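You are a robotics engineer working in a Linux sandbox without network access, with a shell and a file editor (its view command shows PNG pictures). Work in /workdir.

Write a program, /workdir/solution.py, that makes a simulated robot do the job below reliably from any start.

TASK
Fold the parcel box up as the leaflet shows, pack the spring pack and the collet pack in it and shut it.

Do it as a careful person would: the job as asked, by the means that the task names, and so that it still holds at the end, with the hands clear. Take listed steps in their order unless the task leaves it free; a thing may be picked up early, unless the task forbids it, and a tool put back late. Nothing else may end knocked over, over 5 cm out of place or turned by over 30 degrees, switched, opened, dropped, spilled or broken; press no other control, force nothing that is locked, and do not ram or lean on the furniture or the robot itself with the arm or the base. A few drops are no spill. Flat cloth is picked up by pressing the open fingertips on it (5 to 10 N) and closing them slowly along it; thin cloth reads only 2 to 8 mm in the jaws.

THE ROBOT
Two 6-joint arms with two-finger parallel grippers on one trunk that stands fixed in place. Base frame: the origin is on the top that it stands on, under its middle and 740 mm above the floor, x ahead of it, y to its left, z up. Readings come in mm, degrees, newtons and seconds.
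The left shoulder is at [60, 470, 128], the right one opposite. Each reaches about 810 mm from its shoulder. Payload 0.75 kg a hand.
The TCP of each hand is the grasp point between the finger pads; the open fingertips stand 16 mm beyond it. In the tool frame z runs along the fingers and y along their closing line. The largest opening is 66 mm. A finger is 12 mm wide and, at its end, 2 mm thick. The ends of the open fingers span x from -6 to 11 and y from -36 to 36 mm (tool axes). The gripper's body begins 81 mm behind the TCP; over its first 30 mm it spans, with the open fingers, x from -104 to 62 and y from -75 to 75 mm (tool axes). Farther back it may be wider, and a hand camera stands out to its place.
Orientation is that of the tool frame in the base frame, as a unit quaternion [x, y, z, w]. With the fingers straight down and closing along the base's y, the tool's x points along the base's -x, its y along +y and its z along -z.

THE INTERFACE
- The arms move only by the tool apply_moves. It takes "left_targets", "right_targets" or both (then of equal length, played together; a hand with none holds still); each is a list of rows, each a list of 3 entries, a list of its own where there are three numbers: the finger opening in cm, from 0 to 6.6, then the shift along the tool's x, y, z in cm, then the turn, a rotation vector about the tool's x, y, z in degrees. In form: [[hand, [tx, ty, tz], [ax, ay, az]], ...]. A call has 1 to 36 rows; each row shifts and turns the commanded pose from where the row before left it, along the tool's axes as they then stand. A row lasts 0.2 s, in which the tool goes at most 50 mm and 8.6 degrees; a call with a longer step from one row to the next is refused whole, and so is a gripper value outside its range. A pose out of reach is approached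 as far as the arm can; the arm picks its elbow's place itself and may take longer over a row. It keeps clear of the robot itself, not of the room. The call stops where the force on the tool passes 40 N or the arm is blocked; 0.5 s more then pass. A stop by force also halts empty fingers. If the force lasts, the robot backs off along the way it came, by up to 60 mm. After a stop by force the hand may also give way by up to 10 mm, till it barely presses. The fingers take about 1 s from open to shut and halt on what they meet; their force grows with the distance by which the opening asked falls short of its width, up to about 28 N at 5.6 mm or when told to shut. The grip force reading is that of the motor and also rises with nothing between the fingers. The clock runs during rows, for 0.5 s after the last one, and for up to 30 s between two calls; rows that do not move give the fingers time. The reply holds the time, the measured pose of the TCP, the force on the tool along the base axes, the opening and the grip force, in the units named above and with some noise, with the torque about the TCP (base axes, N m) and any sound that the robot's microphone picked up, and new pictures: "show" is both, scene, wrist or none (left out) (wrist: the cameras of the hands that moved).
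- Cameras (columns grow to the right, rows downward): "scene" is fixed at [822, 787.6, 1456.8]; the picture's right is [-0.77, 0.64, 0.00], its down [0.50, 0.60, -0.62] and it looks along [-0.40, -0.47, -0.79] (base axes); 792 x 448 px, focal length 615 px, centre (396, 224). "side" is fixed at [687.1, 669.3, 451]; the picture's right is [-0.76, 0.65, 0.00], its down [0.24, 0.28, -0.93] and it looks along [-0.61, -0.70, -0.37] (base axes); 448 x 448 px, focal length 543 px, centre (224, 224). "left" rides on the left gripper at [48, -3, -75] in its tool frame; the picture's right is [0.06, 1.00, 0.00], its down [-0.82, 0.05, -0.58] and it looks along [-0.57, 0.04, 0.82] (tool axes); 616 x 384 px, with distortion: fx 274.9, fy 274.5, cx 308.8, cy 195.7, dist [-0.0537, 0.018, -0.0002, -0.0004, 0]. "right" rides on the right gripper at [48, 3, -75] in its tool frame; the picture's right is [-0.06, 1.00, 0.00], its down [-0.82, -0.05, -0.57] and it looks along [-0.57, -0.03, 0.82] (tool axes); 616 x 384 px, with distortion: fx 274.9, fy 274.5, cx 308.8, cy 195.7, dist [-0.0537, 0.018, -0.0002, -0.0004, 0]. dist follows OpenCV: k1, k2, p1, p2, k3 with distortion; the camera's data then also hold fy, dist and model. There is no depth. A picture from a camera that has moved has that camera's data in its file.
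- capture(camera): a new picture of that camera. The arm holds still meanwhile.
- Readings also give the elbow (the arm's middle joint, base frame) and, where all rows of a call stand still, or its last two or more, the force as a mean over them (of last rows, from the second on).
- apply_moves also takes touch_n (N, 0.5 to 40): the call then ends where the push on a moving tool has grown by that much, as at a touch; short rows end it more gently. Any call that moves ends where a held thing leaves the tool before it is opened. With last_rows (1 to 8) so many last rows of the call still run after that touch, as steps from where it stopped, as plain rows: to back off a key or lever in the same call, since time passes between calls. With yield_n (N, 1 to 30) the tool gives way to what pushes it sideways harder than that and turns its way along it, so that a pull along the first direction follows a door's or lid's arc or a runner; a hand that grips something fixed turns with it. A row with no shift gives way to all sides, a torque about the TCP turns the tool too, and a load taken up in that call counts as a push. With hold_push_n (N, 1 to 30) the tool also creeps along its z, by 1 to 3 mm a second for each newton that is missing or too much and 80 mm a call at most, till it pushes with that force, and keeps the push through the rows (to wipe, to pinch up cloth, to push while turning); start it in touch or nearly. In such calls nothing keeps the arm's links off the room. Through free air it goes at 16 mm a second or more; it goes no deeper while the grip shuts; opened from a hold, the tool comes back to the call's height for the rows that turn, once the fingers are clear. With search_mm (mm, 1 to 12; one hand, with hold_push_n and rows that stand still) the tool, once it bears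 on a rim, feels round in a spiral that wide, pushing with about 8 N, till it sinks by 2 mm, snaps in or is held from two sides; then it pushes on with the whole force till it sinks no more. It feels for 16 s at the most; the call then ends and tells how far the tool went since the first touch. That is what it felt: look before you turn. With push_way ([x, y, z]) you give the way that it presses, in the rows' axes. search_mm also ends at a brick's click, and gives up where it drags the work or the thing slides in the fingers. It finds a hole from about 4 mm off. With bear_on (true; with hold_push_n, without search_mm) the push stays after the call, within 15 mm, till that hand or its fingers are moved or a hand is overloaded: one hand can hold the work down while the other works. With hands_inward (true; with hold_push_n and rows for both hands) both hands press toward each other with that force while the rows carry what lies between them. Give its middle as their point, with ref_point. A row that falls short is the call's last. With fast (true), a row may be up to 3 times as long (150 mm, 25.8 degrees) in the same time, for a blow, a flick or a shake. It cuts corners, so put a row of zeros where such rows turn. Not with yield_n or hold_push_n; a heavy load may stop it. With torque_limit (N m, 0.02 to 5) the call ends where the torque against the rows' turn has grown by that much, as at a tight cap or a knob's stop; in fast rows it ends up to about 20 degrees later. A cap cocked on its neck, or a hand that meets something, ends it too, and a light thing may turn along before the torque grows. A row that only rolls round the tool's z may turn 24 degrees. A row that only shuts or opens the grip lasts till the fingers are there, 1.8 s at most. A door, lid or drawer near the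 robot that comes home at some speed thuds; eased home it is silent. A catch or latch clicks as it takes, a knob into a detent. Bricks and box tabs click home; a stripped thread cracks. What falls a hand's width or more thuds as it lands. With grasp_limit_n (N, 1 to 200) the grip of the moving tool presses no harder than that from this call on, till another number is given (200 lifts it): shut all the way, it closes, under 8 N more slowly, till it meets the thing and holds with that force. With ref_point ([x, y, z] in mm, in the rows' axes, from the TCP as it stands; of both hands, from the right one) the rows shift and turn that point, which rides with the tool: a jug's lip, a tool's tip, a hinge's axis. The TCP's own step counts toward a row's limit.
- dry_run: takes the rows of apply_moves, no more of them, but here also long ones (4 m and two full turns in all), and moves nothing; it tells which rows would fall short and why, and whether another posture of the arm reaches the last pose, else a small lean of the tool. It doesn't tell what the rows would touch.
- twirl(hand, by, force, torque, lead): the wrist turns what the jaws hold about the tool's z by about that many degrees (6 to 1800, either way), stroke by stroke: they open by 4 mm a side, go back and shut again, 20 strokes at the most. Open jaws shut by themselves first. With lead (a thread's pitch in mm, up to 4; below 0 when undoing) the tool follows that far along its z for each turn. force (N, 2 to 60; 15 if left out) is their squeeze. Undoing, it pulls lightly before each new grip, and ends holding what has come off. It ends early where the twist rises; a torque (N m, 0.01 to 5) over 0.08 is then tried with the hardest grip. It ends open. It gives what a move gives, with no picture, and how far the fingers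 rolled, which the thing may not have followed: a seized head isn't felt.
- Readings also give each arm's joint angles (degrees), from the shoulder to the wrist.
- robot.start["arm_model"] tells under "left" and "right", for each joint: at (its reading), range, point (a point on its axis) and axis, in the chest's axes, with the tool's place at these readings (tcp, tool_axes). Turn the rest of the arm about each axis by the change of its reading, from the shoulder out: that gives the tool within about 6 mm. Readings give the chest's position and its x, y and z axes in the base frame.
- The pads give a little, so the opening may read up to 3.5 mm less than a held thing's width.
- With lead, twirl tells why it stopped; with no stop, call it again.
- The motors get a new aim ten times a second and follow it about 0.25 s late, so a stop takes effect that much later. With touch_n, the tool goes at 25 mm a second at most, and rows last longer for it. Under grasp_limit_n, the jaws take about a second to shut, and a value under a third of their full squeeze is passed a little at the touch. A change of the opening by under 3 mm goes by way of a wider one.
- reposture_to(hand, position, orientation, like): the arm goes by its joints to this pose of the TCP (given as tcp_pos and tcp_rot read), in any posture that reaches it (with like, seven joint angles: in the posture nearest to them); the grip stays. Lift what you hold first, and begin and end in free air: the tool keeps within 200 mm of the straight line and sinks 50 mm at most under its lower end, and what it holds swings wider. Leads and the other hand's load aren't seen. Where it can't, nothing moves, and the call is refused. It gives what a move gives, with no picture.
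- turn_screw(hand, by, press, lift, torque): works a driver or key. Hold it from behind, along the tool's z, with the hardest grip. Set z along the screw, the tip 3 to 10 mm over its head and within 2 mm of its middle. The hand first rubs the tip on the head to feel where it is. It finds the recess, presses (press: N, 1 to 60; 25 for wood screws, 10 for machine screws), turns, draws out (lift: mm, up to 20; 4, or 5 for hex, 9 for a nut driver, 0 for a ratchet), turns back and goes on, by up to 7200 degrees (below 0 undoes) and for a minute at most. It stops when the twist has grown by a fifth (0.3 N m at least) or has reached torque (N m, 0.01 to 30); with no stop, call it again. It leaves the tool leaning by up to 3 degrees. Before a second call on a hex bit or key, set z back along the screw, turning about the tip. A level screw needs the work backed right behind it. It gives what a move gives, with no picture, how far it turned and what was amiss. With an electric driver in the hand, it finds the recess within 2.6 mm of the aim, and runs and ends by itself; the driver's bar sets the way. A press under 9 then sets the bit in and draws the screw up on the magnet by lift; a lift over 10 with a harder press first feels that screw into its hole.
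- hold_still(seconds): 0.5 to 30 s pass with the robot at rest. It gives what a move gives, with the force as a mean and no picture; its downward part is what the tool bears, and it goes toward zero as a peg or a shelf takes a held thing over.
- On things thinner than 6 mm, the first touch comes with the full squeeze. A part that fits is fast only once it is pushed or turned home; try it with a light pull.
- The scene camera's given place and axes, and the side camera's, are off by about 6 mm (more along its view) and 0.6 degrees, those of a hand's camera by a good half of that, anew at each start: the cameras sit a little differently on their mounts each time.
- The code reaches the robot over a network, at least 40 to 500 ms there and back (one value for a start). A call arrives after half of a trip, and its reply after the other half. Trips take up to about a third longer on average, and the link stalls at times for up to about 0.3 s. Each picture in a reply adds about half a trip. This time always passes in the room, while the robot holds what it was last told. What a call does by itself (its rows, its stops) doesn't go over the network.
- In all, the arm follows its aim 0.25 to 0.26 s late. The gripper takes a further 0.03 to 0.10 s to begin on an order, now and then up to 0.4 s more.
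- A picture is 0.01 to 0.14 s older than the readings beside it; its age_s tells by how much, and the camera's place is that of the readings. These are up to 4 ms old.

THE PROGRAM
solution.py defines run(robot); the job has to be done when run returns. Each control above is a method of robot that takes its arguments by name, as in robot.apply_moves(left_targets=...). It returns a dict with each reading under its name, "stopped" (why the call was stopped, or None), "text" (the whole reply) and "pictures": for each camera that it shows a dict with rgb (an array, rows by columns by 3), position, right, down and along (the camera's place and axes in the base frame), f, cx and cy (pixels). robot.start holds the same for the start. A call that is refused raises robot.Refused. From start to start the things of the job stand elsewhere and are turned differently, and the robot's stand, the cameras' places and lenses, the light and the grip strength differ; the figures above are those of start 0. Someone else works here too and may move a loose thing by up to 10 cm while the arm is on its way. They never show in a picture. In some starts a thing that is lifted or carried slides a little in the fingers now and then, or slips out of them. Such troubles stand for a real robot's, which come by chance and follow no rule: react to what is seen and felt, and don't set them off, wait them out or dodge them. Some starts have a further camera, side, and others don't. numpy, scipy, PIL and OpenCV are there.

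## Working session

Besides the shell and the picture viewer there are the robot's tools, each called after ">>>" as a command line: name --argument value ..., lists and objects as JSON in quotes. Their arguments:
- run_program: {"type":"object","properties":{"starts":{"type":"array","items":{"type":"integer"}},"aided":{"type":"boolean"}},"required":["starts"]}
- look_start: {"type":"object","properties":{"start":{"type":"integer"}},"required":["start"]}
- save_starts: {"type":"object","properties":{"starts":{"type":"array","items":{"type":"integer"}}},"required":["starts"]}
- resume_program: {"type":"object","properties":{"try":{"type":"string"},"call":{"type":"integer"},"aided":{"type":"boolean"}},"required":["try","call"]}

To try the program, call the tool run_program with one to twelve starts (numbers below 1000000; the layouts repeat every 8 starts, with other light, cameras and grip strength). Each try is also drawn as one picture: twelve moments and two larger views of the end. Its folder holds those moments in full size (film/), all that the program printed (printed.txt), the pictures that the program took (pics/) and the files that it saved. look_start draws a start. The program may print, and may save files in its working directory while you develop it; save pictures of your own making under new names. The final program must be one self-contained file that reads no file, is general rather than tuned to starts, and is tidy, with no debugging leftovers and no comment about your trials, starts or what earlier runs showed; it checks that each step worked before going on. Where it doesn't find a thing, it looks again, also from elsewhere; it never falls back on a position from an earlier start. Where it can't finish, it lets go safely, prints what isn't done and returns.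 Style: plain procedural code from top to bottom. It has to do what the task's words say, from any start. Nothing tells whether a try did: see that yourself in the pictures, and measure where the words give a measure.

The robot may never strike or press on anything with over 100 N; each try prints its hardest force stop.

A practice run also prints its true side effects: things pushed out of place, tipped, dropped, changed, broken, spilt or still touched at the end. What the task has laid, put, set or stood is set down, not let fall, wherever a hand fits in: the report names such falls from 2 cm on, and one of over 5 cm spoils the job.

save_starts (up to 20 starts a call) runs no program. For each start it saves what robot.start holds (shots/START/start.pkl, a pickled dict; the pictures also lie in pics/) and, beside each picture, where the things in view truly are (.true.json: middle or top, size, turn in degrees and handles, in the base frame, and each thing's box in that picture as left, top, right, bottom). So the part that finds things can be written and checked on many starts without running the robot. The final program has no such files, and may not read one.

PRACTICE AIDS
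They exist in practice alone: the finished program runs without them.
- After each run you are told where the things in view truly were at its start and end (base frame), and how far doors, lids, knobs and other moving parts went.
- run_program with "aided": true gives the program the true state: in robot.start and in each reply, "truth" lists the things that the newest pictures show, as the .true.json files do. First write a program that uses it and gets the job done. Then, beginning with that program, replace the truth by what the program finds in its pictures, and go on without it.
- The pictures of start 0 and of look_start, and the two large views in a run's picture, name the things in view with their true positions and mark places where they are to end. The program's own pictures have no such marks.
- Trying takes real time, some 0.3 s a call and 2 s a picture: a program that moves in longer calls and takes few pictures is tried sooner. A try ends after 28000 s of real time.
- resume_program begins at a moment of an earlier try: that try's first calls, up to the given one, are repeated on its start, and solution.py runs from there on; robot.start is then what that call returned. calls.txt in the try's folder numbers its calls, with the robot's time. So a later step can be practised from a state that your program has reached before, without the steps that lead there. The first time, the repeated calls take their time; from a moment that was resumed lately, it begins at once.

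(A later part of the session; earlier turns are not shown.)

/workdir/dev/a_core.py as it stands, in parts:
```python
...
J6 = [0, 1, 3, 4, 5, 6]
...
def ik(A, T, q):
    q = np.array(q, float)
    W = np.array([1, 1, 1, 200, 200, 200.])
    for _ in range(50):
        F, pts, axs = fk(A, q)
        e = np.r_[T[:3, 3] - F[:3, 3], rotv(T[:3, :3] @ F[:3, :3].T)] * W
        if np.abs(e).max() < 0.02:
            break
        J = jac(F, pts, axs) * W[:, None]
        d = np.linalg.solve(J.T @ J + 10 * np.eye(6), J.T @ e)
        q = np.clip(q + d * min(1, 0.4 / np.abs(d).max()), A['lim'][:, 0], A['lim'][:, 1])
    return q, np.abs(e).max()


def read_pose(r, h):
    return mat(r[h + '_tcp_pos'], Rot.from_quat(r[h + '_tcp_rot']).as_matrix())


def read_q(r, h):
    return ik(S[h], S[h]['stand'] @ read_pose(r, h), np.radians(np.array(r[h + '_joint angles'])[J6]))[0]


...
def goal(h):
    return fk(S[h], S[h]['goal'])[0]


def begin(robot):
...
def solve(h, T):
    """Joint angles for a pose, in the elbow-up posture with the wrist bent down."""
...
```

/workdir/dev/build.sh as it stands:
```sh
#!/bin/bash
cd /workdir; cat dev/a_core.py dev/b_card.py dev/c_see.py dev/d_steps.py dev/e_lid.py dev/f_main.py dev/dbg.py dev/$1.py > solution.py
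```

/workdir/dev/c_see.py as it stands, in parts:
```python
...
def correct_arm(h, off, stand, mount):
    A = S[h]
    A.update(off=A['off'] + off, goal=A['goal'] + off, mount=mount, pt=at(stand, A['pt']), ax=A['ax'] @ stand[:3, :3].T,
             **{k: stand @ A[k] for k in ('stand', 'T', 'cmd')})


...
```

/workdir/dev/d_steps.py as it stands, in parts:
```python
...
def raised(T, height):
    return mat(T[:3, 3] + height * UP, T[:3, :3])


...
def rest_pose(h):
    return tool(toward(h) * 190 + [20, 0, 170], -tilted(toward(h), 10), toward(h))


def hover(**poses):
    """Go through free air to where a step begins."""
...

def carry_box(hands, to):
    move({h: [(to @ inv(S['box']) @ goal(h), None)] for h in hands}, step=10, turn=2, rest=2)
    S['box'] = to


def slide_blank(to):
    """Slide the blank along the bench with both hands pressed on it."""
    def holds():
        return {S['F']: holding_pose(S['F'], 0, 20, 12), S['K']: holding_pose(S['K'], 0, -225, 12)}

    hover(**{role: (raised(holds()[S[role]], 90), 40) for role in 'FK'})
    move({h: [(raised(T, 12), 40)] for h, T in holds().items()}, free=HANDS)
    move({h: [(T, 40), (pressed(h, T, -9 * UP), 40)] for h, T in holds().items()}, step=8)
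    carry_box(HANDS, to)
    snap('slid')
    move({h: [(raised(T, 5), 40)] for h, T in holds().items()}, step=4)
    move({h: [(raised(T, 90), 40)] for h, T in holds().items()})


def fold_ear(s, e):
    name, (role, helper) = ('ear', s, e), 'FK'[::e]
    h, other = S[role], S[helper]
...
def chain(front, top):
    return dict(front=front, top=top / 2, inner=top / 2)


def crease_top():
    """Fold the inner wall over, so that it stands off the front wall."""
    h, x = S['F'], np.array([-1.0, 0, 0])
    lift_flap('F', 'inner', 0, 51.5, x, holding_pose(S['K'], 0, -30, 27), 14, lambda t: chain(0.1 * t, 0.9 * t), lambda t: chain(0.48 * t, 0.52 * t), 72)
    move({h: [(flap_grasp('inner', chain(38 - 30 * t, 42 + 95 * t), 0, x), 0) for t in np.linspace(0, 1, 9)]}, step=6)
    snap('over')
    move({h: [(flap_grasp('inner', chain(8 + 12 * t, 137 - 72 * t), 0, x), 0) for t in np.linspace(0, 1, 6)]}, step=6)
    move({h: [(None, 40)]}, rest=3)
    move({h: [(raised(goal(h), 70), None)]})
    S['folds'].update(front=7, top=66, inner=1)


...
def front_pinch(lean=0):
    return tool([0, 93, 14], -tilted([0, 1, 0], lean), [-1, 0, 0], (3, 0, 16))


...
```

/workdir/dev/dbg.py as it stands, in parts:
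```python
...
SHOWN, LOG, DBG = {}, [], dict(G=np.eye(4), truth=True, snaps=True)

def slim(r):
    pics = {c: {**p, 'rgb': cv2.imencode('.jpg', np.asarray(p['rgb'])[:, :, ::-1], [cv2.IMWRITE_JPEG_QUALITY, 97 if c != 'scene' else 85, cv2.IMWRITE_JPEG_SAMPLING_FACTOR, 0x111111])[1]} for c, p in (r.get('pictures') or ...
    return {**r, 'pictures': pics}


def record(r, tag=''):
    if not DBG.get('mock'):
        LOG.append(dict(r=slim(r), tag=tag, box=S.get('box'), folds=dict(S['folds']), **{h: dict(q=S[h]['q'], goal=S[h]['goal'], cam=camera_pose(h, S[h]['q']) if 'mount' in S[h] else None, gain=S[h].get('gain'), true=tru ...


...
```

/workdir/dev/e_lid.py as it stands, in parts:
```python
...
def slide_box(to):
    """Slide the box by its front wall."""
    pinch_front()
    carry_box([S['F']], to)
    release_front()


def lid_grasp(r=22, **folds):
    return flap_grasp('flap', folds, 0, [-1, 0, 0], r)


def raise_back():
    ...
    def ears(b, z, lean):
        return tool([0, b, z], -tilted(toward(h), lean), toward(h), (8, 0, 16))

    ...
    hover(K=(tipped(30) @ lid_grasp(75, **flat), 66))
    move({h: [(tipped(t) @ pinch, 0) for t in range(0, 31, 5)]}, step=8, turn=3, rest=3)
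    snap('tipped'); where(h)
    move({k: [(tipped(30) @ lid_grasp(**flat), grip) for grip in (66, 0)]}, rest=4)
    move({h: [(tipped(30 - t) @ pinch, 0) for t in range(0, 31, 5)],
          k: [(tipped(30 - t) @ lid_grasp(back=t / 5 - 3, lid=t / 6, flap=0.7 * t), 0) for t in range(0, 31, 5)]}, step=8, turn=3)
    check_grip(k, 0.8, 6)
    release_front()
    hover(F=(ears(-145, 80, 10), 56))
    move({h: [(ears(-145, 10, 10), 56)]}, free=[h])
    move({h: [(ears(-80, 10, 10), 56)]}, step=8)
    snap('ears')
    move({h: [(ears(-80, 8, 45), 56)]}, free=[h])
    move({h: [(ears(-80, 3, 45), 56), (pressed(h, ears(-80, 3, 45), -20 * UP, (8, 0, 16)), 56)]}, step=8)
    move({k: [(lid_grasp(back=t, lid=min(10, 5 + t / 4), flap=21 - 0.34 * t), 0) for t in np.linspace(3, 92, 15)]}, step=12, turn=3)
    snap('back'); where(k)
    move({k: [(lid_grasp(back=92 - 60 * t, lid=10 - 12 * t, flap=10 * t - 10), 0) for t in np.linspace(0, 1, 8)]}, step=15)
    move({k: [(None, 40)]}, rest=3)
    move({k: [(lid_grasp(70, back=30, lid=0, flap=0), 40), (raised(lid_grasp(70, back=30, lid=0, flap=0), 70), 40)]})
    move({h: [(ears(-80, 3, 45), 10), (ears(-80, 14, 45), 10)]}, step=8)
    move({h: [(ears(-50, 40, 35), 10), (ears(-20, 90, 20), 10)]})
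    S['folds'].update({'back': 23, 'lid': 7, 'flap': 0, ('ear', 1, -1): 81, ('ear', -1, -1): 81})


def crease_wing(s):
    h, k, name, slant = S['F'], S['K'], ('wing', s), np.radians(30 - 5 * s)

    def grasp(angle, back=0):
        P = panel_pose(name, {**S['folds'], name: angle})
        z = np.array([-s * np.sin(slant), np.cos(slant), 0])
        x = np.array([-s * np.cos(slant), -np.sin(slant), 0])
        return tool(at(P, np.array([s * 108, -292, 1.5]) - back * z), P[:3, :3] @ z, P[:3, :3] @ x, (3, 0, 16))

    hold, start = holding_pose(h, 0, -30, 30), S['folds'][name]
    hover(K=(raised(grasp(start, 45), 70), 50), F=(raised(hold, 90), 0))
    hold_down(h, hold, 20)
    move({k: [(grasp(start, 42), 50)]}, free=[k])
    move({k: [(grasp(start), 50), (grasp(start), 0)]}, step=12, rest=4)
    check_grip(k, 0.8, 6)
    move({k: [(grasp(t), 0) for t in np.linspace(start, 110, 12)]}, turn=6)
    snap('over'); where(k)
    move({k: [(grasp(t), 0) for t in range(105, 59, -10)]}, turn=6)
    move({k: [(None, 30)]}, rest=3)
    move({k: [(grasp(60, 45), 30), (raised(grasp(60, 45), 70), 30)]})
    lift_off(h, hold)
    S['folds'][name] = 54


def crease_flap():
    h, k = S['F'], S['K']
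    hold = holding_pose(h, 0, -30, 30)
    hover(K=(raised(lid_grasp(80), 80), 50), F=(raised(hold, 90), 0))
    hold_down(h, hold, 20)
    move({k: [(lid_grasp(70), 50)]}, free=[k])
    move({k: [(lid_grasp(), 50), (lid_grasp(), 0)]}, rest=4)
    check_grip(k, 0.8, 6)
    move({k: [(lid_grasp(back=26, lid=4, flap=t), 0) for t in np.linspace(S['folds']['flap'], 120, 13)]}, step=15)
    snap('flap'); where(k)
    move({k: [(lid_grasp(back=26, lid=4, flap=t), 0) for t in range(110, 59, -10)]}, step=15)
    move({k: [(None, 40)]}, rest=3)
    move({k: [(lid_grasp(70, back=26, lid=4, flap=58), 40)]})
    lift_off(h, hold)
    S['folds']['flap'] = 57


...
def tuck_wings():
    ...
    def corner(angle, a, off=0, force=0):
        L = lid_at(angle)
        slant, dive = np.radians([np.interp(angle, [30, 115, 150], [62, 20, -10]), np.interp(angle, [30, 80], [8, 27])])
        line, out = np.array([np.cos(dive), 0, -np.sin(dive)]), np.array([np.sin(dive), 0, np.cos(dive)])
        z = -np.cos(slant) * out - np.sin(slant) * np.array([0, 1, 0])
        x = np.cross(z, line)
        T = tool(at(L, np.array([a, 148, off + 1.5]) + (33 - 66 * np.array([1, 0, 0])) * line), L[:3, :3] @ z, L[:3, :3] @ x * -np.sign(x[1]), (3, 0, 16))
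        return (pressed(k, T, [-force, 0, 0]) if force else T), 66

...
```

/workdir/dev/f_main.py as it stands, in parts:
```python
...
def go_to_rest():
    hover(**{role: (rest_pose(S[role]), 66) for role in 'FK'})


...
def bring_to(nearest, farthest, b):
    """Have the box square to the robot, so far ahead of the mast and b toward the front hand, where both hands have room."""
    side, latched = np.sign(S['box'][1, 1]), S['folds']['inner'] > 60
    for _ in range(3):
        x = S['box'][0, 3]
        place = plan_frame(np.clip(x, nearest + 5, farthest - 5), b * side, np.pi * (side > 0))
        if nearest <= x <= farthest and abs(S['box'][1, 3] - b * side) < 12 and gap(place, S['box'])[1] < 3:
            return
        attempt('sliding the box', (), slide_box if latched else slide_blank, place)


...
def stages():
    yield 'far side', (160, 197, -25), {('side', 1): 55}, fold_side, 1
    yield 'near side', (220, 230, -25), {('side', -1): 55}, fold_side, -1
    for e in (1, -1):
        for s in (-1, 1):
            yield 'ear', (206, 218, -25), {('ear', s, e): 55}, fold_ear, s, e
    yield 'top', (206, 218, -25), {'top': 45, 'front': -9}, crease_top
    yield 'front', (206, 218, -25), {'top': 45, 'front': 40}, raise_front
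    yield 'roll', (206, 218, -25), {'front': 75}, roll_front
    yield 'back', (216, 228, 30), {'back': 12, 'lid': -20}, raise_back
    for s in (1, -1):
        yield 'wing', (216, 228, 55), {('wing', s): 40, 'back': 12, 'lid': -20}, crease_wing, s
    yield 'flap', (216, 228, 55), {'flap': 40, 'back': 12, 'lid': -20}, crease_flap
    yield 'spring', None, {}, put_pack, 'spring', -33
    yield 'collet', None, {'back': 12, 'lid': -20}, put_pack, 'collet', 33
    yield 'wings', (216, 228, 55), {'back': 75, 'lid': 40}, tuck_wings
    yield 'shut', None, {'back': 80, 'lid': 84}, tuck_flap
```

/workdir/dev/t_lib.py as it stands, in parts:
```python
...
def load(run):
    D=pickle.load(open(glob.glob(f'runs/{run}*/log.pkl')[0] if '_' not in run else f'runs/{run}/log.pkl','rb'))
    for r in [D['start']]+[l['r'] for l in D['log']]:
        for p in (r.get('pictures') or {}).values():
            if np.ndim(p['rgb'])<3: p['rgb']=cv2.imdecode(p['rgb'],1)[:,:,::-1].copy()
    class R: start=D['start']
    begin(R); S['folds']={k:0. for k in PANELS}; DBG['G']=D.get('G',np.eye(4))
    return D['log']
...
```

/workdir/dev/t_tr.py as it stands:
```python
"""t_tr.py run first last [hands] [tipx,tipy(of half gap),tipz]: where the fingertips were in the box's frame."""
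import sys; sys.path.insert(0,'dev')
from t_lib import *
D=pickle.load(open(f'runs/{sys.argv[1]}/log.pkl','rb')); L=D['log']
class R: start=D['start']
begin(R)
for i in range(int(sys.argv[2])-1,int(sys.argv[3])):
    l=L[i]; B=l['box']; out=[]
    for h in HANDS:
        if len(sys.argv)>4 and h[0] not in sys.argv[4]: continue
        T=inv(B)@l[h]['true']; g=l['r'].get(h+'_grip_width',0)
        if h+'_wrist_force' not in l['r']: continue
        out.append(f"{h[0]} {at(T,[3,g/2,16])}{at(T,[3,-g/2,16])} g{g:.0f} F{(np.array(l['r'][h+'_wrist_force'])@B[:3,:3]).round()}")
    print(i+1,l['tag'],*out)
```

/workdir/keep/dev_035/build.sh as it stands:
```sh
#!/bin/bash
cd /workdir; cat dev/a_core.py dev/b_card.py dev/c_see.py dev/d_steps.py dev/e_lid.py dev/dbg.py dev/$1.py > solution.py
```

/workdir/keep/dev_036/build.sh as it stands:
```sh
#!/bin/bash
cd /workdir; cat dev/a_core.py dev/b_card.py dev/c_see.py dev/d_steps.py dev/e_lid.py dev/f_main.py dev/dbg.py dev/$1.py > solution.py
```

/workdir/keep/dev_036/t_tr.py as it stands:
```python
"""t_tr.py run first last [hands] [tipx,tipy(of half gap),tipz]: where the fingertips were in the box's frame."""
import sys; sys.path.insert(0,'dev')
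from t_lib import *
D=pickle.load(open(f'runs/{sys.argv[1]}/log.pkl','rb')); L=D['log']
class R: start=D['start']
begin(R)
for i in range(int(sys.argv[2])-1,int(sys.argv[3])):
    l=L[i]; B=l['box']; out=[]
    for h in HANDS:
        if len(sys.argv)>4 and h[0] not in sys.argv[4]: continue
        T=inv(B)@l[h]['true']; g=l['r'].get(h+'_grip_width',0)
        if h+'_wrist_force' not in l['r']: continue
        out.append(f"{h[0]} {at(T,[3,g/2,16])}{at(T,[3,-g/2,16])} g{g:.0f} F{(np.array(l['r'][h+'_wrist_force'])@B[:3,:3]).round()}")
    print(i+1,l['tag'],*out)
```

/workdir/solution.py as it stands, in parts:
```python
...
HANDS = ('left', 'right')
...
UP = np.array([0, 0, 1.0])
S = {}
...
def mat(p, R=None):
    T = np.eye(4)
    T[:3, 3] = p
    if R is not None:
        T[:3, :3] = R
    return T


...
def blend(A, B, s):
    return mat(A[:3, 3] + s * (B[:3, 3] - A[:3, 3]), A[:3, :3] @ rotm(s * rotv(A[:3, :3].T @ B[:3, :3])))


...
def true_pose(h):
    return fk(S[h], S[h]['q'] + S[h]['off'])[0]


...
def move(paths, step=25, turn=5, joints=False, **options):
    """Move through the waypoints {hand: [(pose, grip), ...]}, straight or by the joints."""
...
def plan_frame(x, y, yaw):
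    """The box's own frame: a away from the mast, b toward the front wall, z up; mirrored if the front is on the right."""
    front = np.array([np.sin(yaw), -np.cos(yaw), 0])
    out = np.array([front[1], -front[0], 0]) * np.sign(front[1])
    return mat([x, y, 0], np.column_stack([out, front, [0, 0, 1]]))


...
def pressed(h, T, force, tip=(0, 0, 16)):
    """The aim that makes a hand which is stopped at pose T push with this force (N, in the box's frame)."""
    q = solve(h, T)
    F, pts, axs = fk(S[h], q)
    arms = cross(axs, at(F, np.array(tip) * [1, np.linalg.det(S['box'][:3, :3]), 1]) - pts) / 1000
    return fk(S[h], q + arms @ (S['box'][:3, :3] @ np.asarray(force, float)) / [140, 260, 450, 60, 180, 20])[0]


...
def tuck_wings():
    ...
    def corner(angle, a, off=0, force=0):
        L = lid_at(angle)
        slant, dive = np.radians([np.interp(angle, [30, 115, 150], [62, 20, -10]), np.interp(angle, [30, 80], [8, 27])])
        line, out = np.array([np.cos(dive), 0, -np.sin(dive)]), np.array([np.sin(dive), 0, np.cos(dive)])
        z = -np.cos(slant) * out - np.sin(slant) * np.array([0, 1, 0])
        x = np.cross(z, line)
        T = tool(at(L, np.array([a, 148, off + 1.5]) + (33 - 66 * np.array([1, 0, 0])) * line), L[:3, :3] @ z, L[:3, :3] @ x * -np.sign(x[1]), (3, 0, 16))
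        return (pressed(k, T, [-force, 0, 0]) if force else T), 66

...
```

```bash
cd /workdir; python3 dev/t_tr.py 037_start23 11 27; python3 - <<'E'
import pickle,re
T=pickle.load(open('runs/037_start23/texts.pkl','rb'))
print(len(T)); print(T[0][-1][:300])
for place,name,h,n,text in T:
    if 'short' in text:
        rows=[int(x) for x in re.findall(r'row (\d+):',text)]
        sh=[float(x) for x in re.findall(r'short by ([\d.]+) mm',text)]
        why=set(re.findall(r'row \d+: ([^;]*);',text))
        print(place,name,h[0],n,rows[:1],rows[-1:],max(sh or [0]),[w[:32] for w in why] or text[:80])
E
```

```text
11  l [  19.5 -220.3   94.3][ -20.7 -220.3   94.4] g40 F[3. 6. 0.] r [-18.9  14.8  95.3][21.  14.8 95.5] g40 F[-1.  8. -0.]
12  l [  18.8 -220.4   15.9][ -21.4 -220.2   15.8] g40 F[-0.  1.  4.] r [-19.2  14.5  18.3][20.7 14.6 18.6] g40 F[ 1. -0.  3.]
13  l [  18.5 -220.4    3.7][ -21.7 -220.4    3.7] g40 F[-0.  0. 12.] r [-21.3  15.7   4.3][18.6 15.5  4.3] g40 F[ 0.  3. 11.]
14  l [  76.6 -238.8    3.8][  36.9 -237.1    4.1] g40 F[-9. -4.  9.] r [45.1 -2.9  4.2][84.6 -4.6  4.1] g40 F[-6.  8.  8.]
15 slid
16  l [  19.6 -219.5    9.8][ -20.3 -219.5    9.9] g40 F[-1.  0. -6.] r [-20.9  15.1   9.8][19.2 15.1  9.7] g40 F[-1.  1. -5.]
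17  l [  18.7 -221.7   94.2][ -21.2 -221.5   94.3] g40 F[ 1.  0. -6.] r [-20.4  16.   93.8][19.7 16.  93.7] g40 F[-1.  1. -4.]
18  l [  51.6 -193.3  170.1][ -14.3 -193.2  169.9] g66 F[-5. -6. -4.] r [-12.2 193.7 168. ][ 53.9 193.6 167.9] g66 F[ 4. -6.  1.]
19 look l [  51.7 -193.1  170.3][ -14.2 -193.   170.1] g66 F[-4. -6. -4.] r [-12.3 193.9 167.9][ 53.8 193.8 167.8] g66 F[ 4. -6. -0.]
20  l [  19.8 -220.5   95.1][ -20.2 -220.4   95.3] g40 F[5. 6. 1.] r [-18.9  14.5  94.8][21.1 14.5 94.7] g40 F[-2.  8. -1.]
21  l [  20.6 -221.2   18.1][ -19.4 -220.9   18.1] g40 F[ 1. -0.  4.] r [-20.3  12.4  18.3][19.7 12.5 18.2] g40 F[ 1. -2.  2.]
22  l [  18.9 -221.5    3.7][ -21.1 -221.5    3.8] g40 F[-2. -1. 17.] r [-20.8  14.3   4.5][19.2 14.2  4.5] g40 F[ 1. -1. 10.]
23  l [  25.9 -222.5    4. ][ -13.9 -220.9    4.2] g40 F[-6. -4.  8.] r [-7.4 12.5  4.5][32.1 10.8  4.3] g40 F[-6. 10. 10.]
24 slid
25  l [  20.9 -219.4   10. ][ -19.2 -219.4   10. ] g40 F[-1.  0. -6.] r [-20.5  14.9   9.8][19.6 14.7  9.7] g40 F[-0.  0. -5.]
26  l [  20.1 -221.2   94.8][ -20.  -221.1   95. ] g40 F[ 0.  2. -6.] r [-19.1  16.1  93.6][21.  16.2 93.6] g40 F[-0.  0. -5.]
27  l [  52.8 -193.5  169.3][ -13.3 -193.6  169.4] g66 F[-4. -6. -4.] r [-14.6 193.2 169.5][ 51.5 193.1 169.6] g66 F[ 4. -6.  1.]
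512
every row is in reach
('back', [], -12, -15) raise_back:886 l 25 [33] [33] 3.0 ["the arm would meet the robot's b"]
('flap', [], -12, -15) crease_flap:933 l 23 [30] [30] 6.0 ["the arm would meet the robot's b"]
('flap', [], -12, -15) crease_flap:935 l 4 [8] [8] 3.0 ["the arm would meet the robot's b"]
('flap', [], -12, -15) crease_flap:938 l 26 [10] [10] 27.0 ["the arm would meet the robot's b"]
('back', [], -24, -30) raise_back:886 l 25 [33] [33] 6.0 ["the arm would meet the robot's b"]
('wing', [-1], -24, -30) crease_wing:916 l 26 [25] [25] 6.0 ["the arm would meet the robot's b"]
('flap', [], -24, -30) crease_flap:933 l 23 [28] [28] 2.0 ["the arm would meet the robot's b"]
('flap', [], -24, -30) crease_flap:935 l 4 [8] [8] 8.0 ["the arm would meet the robot's b"]
('flap', [], -24, -30) crease_flap:938 l 26 [10] [10] 27.0 ["the arm would meet the robot's b"]
```

```bash
cd /workdir; python3 - <<'E'
def sub(f,a,b,n=1):
    s=open(f).read(); assert s.count(a)>=1,(f,a); open(f,'w').write(s.replace(a,b) if n==0 else s.replace(a,b,n))
D='dev/d_steps.py'
s=open(D).read()
i=s.index('def carry_box'); j=s.index('def slide_blank')
s=s[:i]+s[j:]
open(D,'w').write(s)
sub(D,"""    carry_box(HANDS, to)
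""","""    S['box'], drag = blend(S['box'], to, 1.12), {h: np.zeros(3) for h in HANDS}
    for _ in range(3):
        move({h: [(mat(drag[h]) @ pressed(h, T, -9 * UP), 40)] for h, T in holds().items()}, step=10, turn=2, rest=2)
        drag = {h: drag[h] + (T - true_pose(h))[:3, 3] * [1, 1, 0] for h, T in holds().items()}
""")
sub(D,"""for h, T in holds().items()})


def fold_ear""","""for h, T in holds().items()})
    S['box'] = to


def fold_ear""")
E_='dev/e_lid.py'
sub(E_,"    carry_box([S['F']], to)\n","    S['box'] = to\n    move({S['F']: [(front_pinch(), 0)]}, step=10, turn=2, rest=2)\n")
sub(E_,"raised(lid_grasp(80), 80), 50)","raised(lid_grasp(58), 80), 50)")
sub(E_,"[(lid_grasp(70), 50)]","[(lid_grasp(56), 50)]")
sub('dev/f_main.py',"(216, 228, 30)","(222, 234, 35)")
sub('dev/f_main.py',"(216, 228, 55)","(216, 228, 68)",0)
E
dev/build.sh exp10; cat > dev/margins.sh <<'E'
#!/bin/bash
# margins.sh layout dx db : IK failures and joint margins with every place shifted
PATCH="
def bring_to(a,c,b):
    s=np.sign(M.S['box'][1,1]); M.S['box']=M.plan_frame((a+c)/2+($2),(b+($3))*s,np.pi*(s>0)+np.radians(${4:-0})); M.go_to_rest()
M.bring_to=bring_to" python3 dev/mock.py $1 | grep -E "cannot|in [a-z_]+:|\.j[0-9]|straight|STUCK" | cut -c1-110
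E
chmod +x dev/margins.sh; (dev/margins.sh 2 -6 -12 2 > /tmp/m1 &  dev/margins.sh 2 6 12 -2 > /tmp/m2; wait); head -20 /tmp/m1; echo; head -20 /tmp/m2; grep -n "lid_grasp(back=t, lid=min\|def tuck_wings" solution.py | cut -c1-60
```

```text
82 crease_top:745 l.j5=0
83 crease_top:747 l.j5=0
back: the left hand cannot reach its place
    in raise_back:890 hover:621 move:253 solve:286
back: the left hand cannot reach its place
    in raise_back:890 hover:621 move:253 solve:286
back: the left hand cannot reach its place
    in raise_back:890 hover:621 move:253 solve:286
STUCK back

143 raise_back:896 r.j5=2
back: the right hand cannot reach its place
    in raise_back:898 move:266
145 let_go:1091 r.j5=2
147 let_go:1091 r.j5=2
while letting go: the right hand cannot reach its place
150 let_go:1091 r.j5=2 l.big-r.fing=1
151 go_to_rest:1070 r.j5=4 l.big-r.fing=0 l.big-r.rail=9
166 raise_back:896 r.j5=2
back: the right hand cannot reach its place
    in raise_back:898 move:266
168 let_go:1091 r.j5=2
170 let_go:1091 r.j5=2
while letting go: the right hand cannot reach its place
173 let_go:1091 r.j5=2 l.big-r.fing=1
174 go_to_rest:1070 r.j5=4 l.big-r.fing=0 l.big-r.rail=9
189 raise_back:896 r.j5=2
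back: the right hand cannot reach its place
    in raise_back:898 move:266
191 let_go:1091 r.j5=2
896:    move({k: [(lid_grasp(back=t, lid=min(10, 5 + t / 4),
993:def tuck_wings():
```

```bash
cd /workdir; python3 - <<'E'
def sub(f,a,b,n=1):
    s=open(f).read(); assert s.count(a)>=1,(f,a); open(f,'w').write(s.replace(a,b) if n==0 else s.replace(a,b,n))
A='dev/a_core.py'
sub(A,"q = np.clip(q + d * min(1, 0.4 / np.abs(d).max()), A['lim'][:, 0], A['lim'][:, 1])","q = np.clip(q + d * min(1, 0.4 / np.abs(d).max()), *A['lim'].T)")
sub(A,"    return ik(S[h], S[h]['stand'] @ read_pose(r, h), np.radians(np.array(r[h + '_joint angles'])[J6]))[0]","    return ik({**S[h], 'lim': S[h]['lim'] + [-1, 1]}, S[h]['stand'] @ read_pose(r, h), np.radians(np.array(r[h + '_joint angles'])[J6]))[0]")
sub('dev/c_see.py',"""             **{k: stand @ A[k] for k in ('stand', 'T', 'cmd')})""","""             lim=A['lim'] + np.c_[np.maximum(off, 0), np.minimum(off, 0)], **{k: stand @ A[k] for k in ('stand', 'T', 'cmd')})""")
E_='dev/e_lid.py'
sub(E_,"lid=min(10, 5 + t / 4), flap=21 - 0.34 * t)","lid=min(9, 5 + t / 4), flap=21 - 0.42 * t)")
sub(E_,"lid=10 - 12 * t, flap=10 * t - 10)","lid=9 - 11 * t, flap=18 * t - 18)")
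sub(E_,"hover(F=(ears(-145, 80, 10), 56))","hover(F=(ears(-140, 80, 22), 56))")
E
cat > dev/scan.py <<'E'
"""scan.py [stage,...]: least joint margin (degrees) of each stage against the box's place b; X = out of reach."""
import sys; sys.path.insert(0,'dev')
from t_lib import *
import traceback
class R: start=pickle.load(open('shots/2/start.pkl','rb'))
begin(R); S['F'],S['K']=HANDS; DBG['mock']=True; W={}
def play(tracks,**o):
    for h,t in tracks.items():
        for q,g in t:
            m=np.degrees(np.minimum(q-S[h]['lim'][:,0],S[h]['lim'][:,1]-q))
            if m.min()<W['m'][0]: W['m']=m.min(),f'{h[0]}{m.argmin()+1}'
        S[h]['goal'],S[h]['grip']=t[-1]; S[h]['q']=t[-1][0]
M.play=play; M.pressed=lambda h,T,*a,**k:T; M.check_grip=lambda *a:None; M.learn=lambda h:None
bs=range(-70,111,15); print(' '*12,*[f'{b:6d}' for b in bs])
for what,place,least,step,*args in M.stages():
    if what in('spring','collet'): continue
    place=place or (216,228,68); f0=dict(S['folds']); out=[]; after=None
    for b in (bs if len(sys.argv)<2 or what in sys.argv[1].split(',') else [place[2]]):
        S['folds']=dict(f0); S['box']=plan_frame((place[0]+place[1])/2,b,np.pi); W['m']=99,''
        try:
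            for h in HANDS: S[h]['goal']=solve(h,rest_pose(h))
            step(*args); out.append(f"{W['m'][0]:3.0f}{W['m'][1]} "); after=S['folds']
        except Mishap as e:
            out.append(f"X{str(e)[4]}{traceback.extract_tb(sys.exc_info()[2])[1].lineno:<4d}")
    S['folds']=after or f0
    if len(out)>1: print(f'{what:9s}{place[2]:4d}',*out)
E
dev/build.sh exp10; time python3 dev/scan.py
```

```text
                -70    -55    -40    -25    -10      5     20     35     50     65     80     95    110
far side  -25  36l2   38l2   40r2   38r2   36r2   34r2   31r2   29r2   26r2   23r2   19r2   15r2    4r2 
near side -25  31l2   34l2   36l2   35r2   33r2   31r2   29r2   27r2   25r2   22r2   19r2   16r2   13r2 
ear       -25  26l6   26l6   26l6   26l6   26l6   26l6   25l6   25l6   25l6   25l6   24l6   24l6   24l6 
ear       -25  29l2   32l2   35l2   38l2   40l2   42l2   45l2   47l2   49l2   50l5   50l5   51l5   50r2 
ear       -25  25r6   25r6   25r6   25r6   26r6   26r6   26r6   26r6   26r6   26r6   26r6   26r6   26r6 
ear       -25  50r5   49r5   47r2   45r2   43r2   41r2   38r2   36r2   33r2   30r2   27r2   24r2   20r2 
top       -25 Xl745  Xl745  Xl745    3l5    6l5    9l5   12l5   14l5   17l5   19l5   21l5   23l5   25l5 
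front     -25  47r3   49l3   46l3   43l3   41l3   39l3   36l3   34l3   32l3   30l3   28l3   27l3   25l3 
roll      -25  32l2   35l3   33l3   31l3   29l3   27l3   25l3   24l3   23l3   21l3   21l3   20l3   19l3 
back       35 Xl890  Xl890  Xl890  Xl891  Xl891  Xl891   10l2   16l2   20r3   20r3   15r5  Xr896  Xr896 
wing       68  18r5   19r5   21r5   23r5   24r5   26r5   27r5   29r5   31r5   32r5   34r5   35r5   37r5 
wing       68 Xr916  Xr921  Xr919  Xr918    0r1    7r3    8r3   10r3   12r3   14r3   16r3   18r3   21r3 
flap       68  14r5   16r5   16r5   14r5   13r5   11r5   10r5    8r5    6r5    5r5    3r5    1r5  Xr938 
wings      68   6r6    6r6    5r6    5r6    5r6    5r6    5r6    5r6    5r6    5r6    6r6  Xr1030 Xr1029
shut       68 Xl1048   4l5   12l5   16l5   19l5   22l5   23l6   21l6   18l6   16l6   13l6   11l6    8l6 
real	0m12.869s
user	0m12.902s
sys	0m0.077s
```

```bash
cd /workdir; python3 - <<'E'
def sub(f,a,b,n=1):
    s=open(f).read(); assert s.count(a)>=1,(f,a); open(f,'w').write(s.replace(a,b) if n==0 else s.replace(a,b,n))
E_='dev/e_lid.py'
sub(E_,"np.radians(30 - 5 * s)","np.radians(25 - 10 * s)")
sub(E_,"back=26, lid=4","back=23, lid=3",0)
sub('dev/d_steps.py',"chain(38 - 30 * t, 42 + 95 * t)","chain(38 - 30 * t, 42 + 90 * t)")
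sub('dev/d_steps.py',"chain(8 + 12 * t, 137 - 72 * t)","chain(8 + 12 * t, 132 - 69 * t)")
sub('dev/f_main.py',"(222, 234, 35)","(218, 230, 58)")
sub('dev/f_main.py',"(216, 228, 68)","(218, 230, 58)",0)
sub('dev/f_main.py',"(206, 218, -25)","(206, 218, -20)",0)
sub('dev/f_main.py',"(220, 230, -25)","(219, 231, -20)",0)
sub('dev/f_main.py',"(160, 197, -25)","(160, 197, -20)",0)
sub('dev/f_main.py',"b * side) < 12","b * side) < 9",0)
E
dev/build.sh exp10; Q=1 python3 dev/mock.py 7 | cut -c1-170 > /tmp/m7; sed -n '/-- wings/,/-- shut/p' /tmp/m7 | sed 's/array//g; s/  */ /g; s/\., /,/g'; grep -E "leaflet|mast" /tmp/m7; python3 -c "
import pickle;print(pickle.load(open('shots/2/start.pkl','rb'))['arm_model']['right']['range'])"
```

```text
-- wings
220 ('r', ([ 62,4,108,0,68,62.]))
221 ('r', ([ 62,12,115,0,53,62.]))
222 ('l', ([ -9,1,134,80,97,-144.]))
222 tuck_wings:1017 l.fing-flap=-0
223 ('l', ([ 6,25,138,92,87,-169.]))
224 ('l', ([ 47,33,61,48,79,-70.]))
224 tuck_wings:1019 l.rail-leaflet=17
225 ('r', ([ 62,12,115,0,53,62.]))
226 ('r', ([ 62,5,108,0,67,62.]))
227 ('r', ([112,-13,120,-54,55,59.]))
228 ('r', ([102,-6,121,-59,43,61.]))
228 tuck_wings:1023 r.big-mast=17
229 ('r', ([ 94,-7,122,-58,38,55.])) ('l', ([ 51,26,72,49,73,-71.]))
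229 tuck_wings:1024 r.big-mast=21
230 ('r', ([ 96,-8,140,-81,32,84.])) ('l', ([ 55,43,54,46,72,-50.]))
231 ('r', ([103,-7,139,-78,38,86.])) ('l', ([ 54,46,49,46,75,-49.]))
231 tuck_wings:1029 l.rail-leaflet=20
232 ('r', ([103,-18,129,-56,46,57.])) ('l', ([ 54,46,40,45,82,-43.]))
233 ('r', ([ 45,-18,117,7,74,-46.])) ('l', ([ 59,-1,100,5,73,-33.]))
-- shut
18 lift_flap:679 l.rail-leaflet=15
19 lift_flap:680 l.rail-leaflet=19
39 lift_flap:675 l.rail-mast=12 l.rail-r.rail=10
40 lift_flap:676 l.rail-r.rail=9 l.rail-mast=14
41 lift_flap:677 l.rail-r.rail=9 l.rail-mast=15 l.big-mast=19
42 lift_flap:679 l.big-mast=16 l.rail-mast=7 l.fing-mast=20
43 lift_flap:680 l.rail-mast=8 l.fing-mast=21
64 fold_ear:732 r.big-mast=19
86 fold_ear:729 l.rail-leaflet=12
87 fold_ear:731 l.rail-leaflet=17 l.big-leaflet=17
88 fold_ear:732 l.big-leaflet=18
126 push_side:791 l.rail-leaflet=18
224 tuck_wings:1019 l.rail-leaflet=17
228 tuck_wings:1023 r.big-mast=17
229 tuck_wings:1024 r.big-mast=21
231 tuck_wings:1029 l.rail-leaflet=20
[[-175.0, 175.0], [-104.0, 70.0], [0.0, 0.0], [2.0, 178.0], [-175.0, 175.0], [-105.0, 126.0], [-175.0, 175.0]]
```

```bash
cd /workdir; sed -i 's/(219, 231, -20)/(219, 231, -32)/; s/(160, 197, -20)/(160, 197, -25)/' dev/f_main.py; for d in "62, 20, -10\]), np.interp(angle, \[30, 80\], \[8" "62, 20, -10\]), np.interp(angle, \[30, 80\], \[14" "55, 20, -10\]), np.interp(angle, \[30, 80\], \[8" "68, 20, -10\]), np.interp(angle, \[30, 80\], \[8"; do dev/build.sh exp10; sed -i "s/62, 20, -10\]), np.interp(angle, \[30, 80\], \[8/$d/" solution.py; python3 dev/scan.py wings | tail -1; done; dev/build.sh exp10
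```

```text
wings      58   6r6    6r6    6r6    5r6    5r6    5r6    5r6    5r6    5r6    6r6    6r6  Xr1030 Xr1029
wings      58   3r6    2r6    2r6    2r6    2r6    2r6    2r6    2r6    3r6    3r6    3r6  Xr1030 Xr1029
wings      58   2r6    2r6    2r6    1r6    1r6    1r6    1r6    1r6    1r6    1r6    1r6  Xr1030 Xr1029
wings      58  10r6    9r6    9r6    9r6    9r6    9r6    9r6   10r6   10r6   10r6   10r6  Xr1030 Xr1029
```

```bash
cd /workdir; sed -i 's/\[62, 20, -10\]/[66, 20, -10]/' dev/e_lid.py; python3 - <<'E'
s=open('dev/dbg.py').read()
s=s.replace("true=true_pose(h))","true=true_pose(h), aim=goal(h))")
s=s.replace("def slim(r):","""def print(*a):
    import builtins
    with open('story.txt', 'a') as f:
        builtins.print(*a, file=f)
    if DBG.get('mock') or not str(a[0]).startswith((' ', '[', '--', 'calib')):
        builtins.print(*a)


def slim(r):""")
open('dev/dbg.py','w').write(s)
E
dev/build.sh exp10; python3 dev/mock.py 0 | tail -3; rm -f story.txt
```

```text
240 tuck_flap:1057 l.rail-lid=7 l.rail-flap=7 l.cam-flap=7
241 tuck_flap:1059 l.rail-lid=7 l.rail-flap=7 l.cam-flap=7
calls 242 time 662
```

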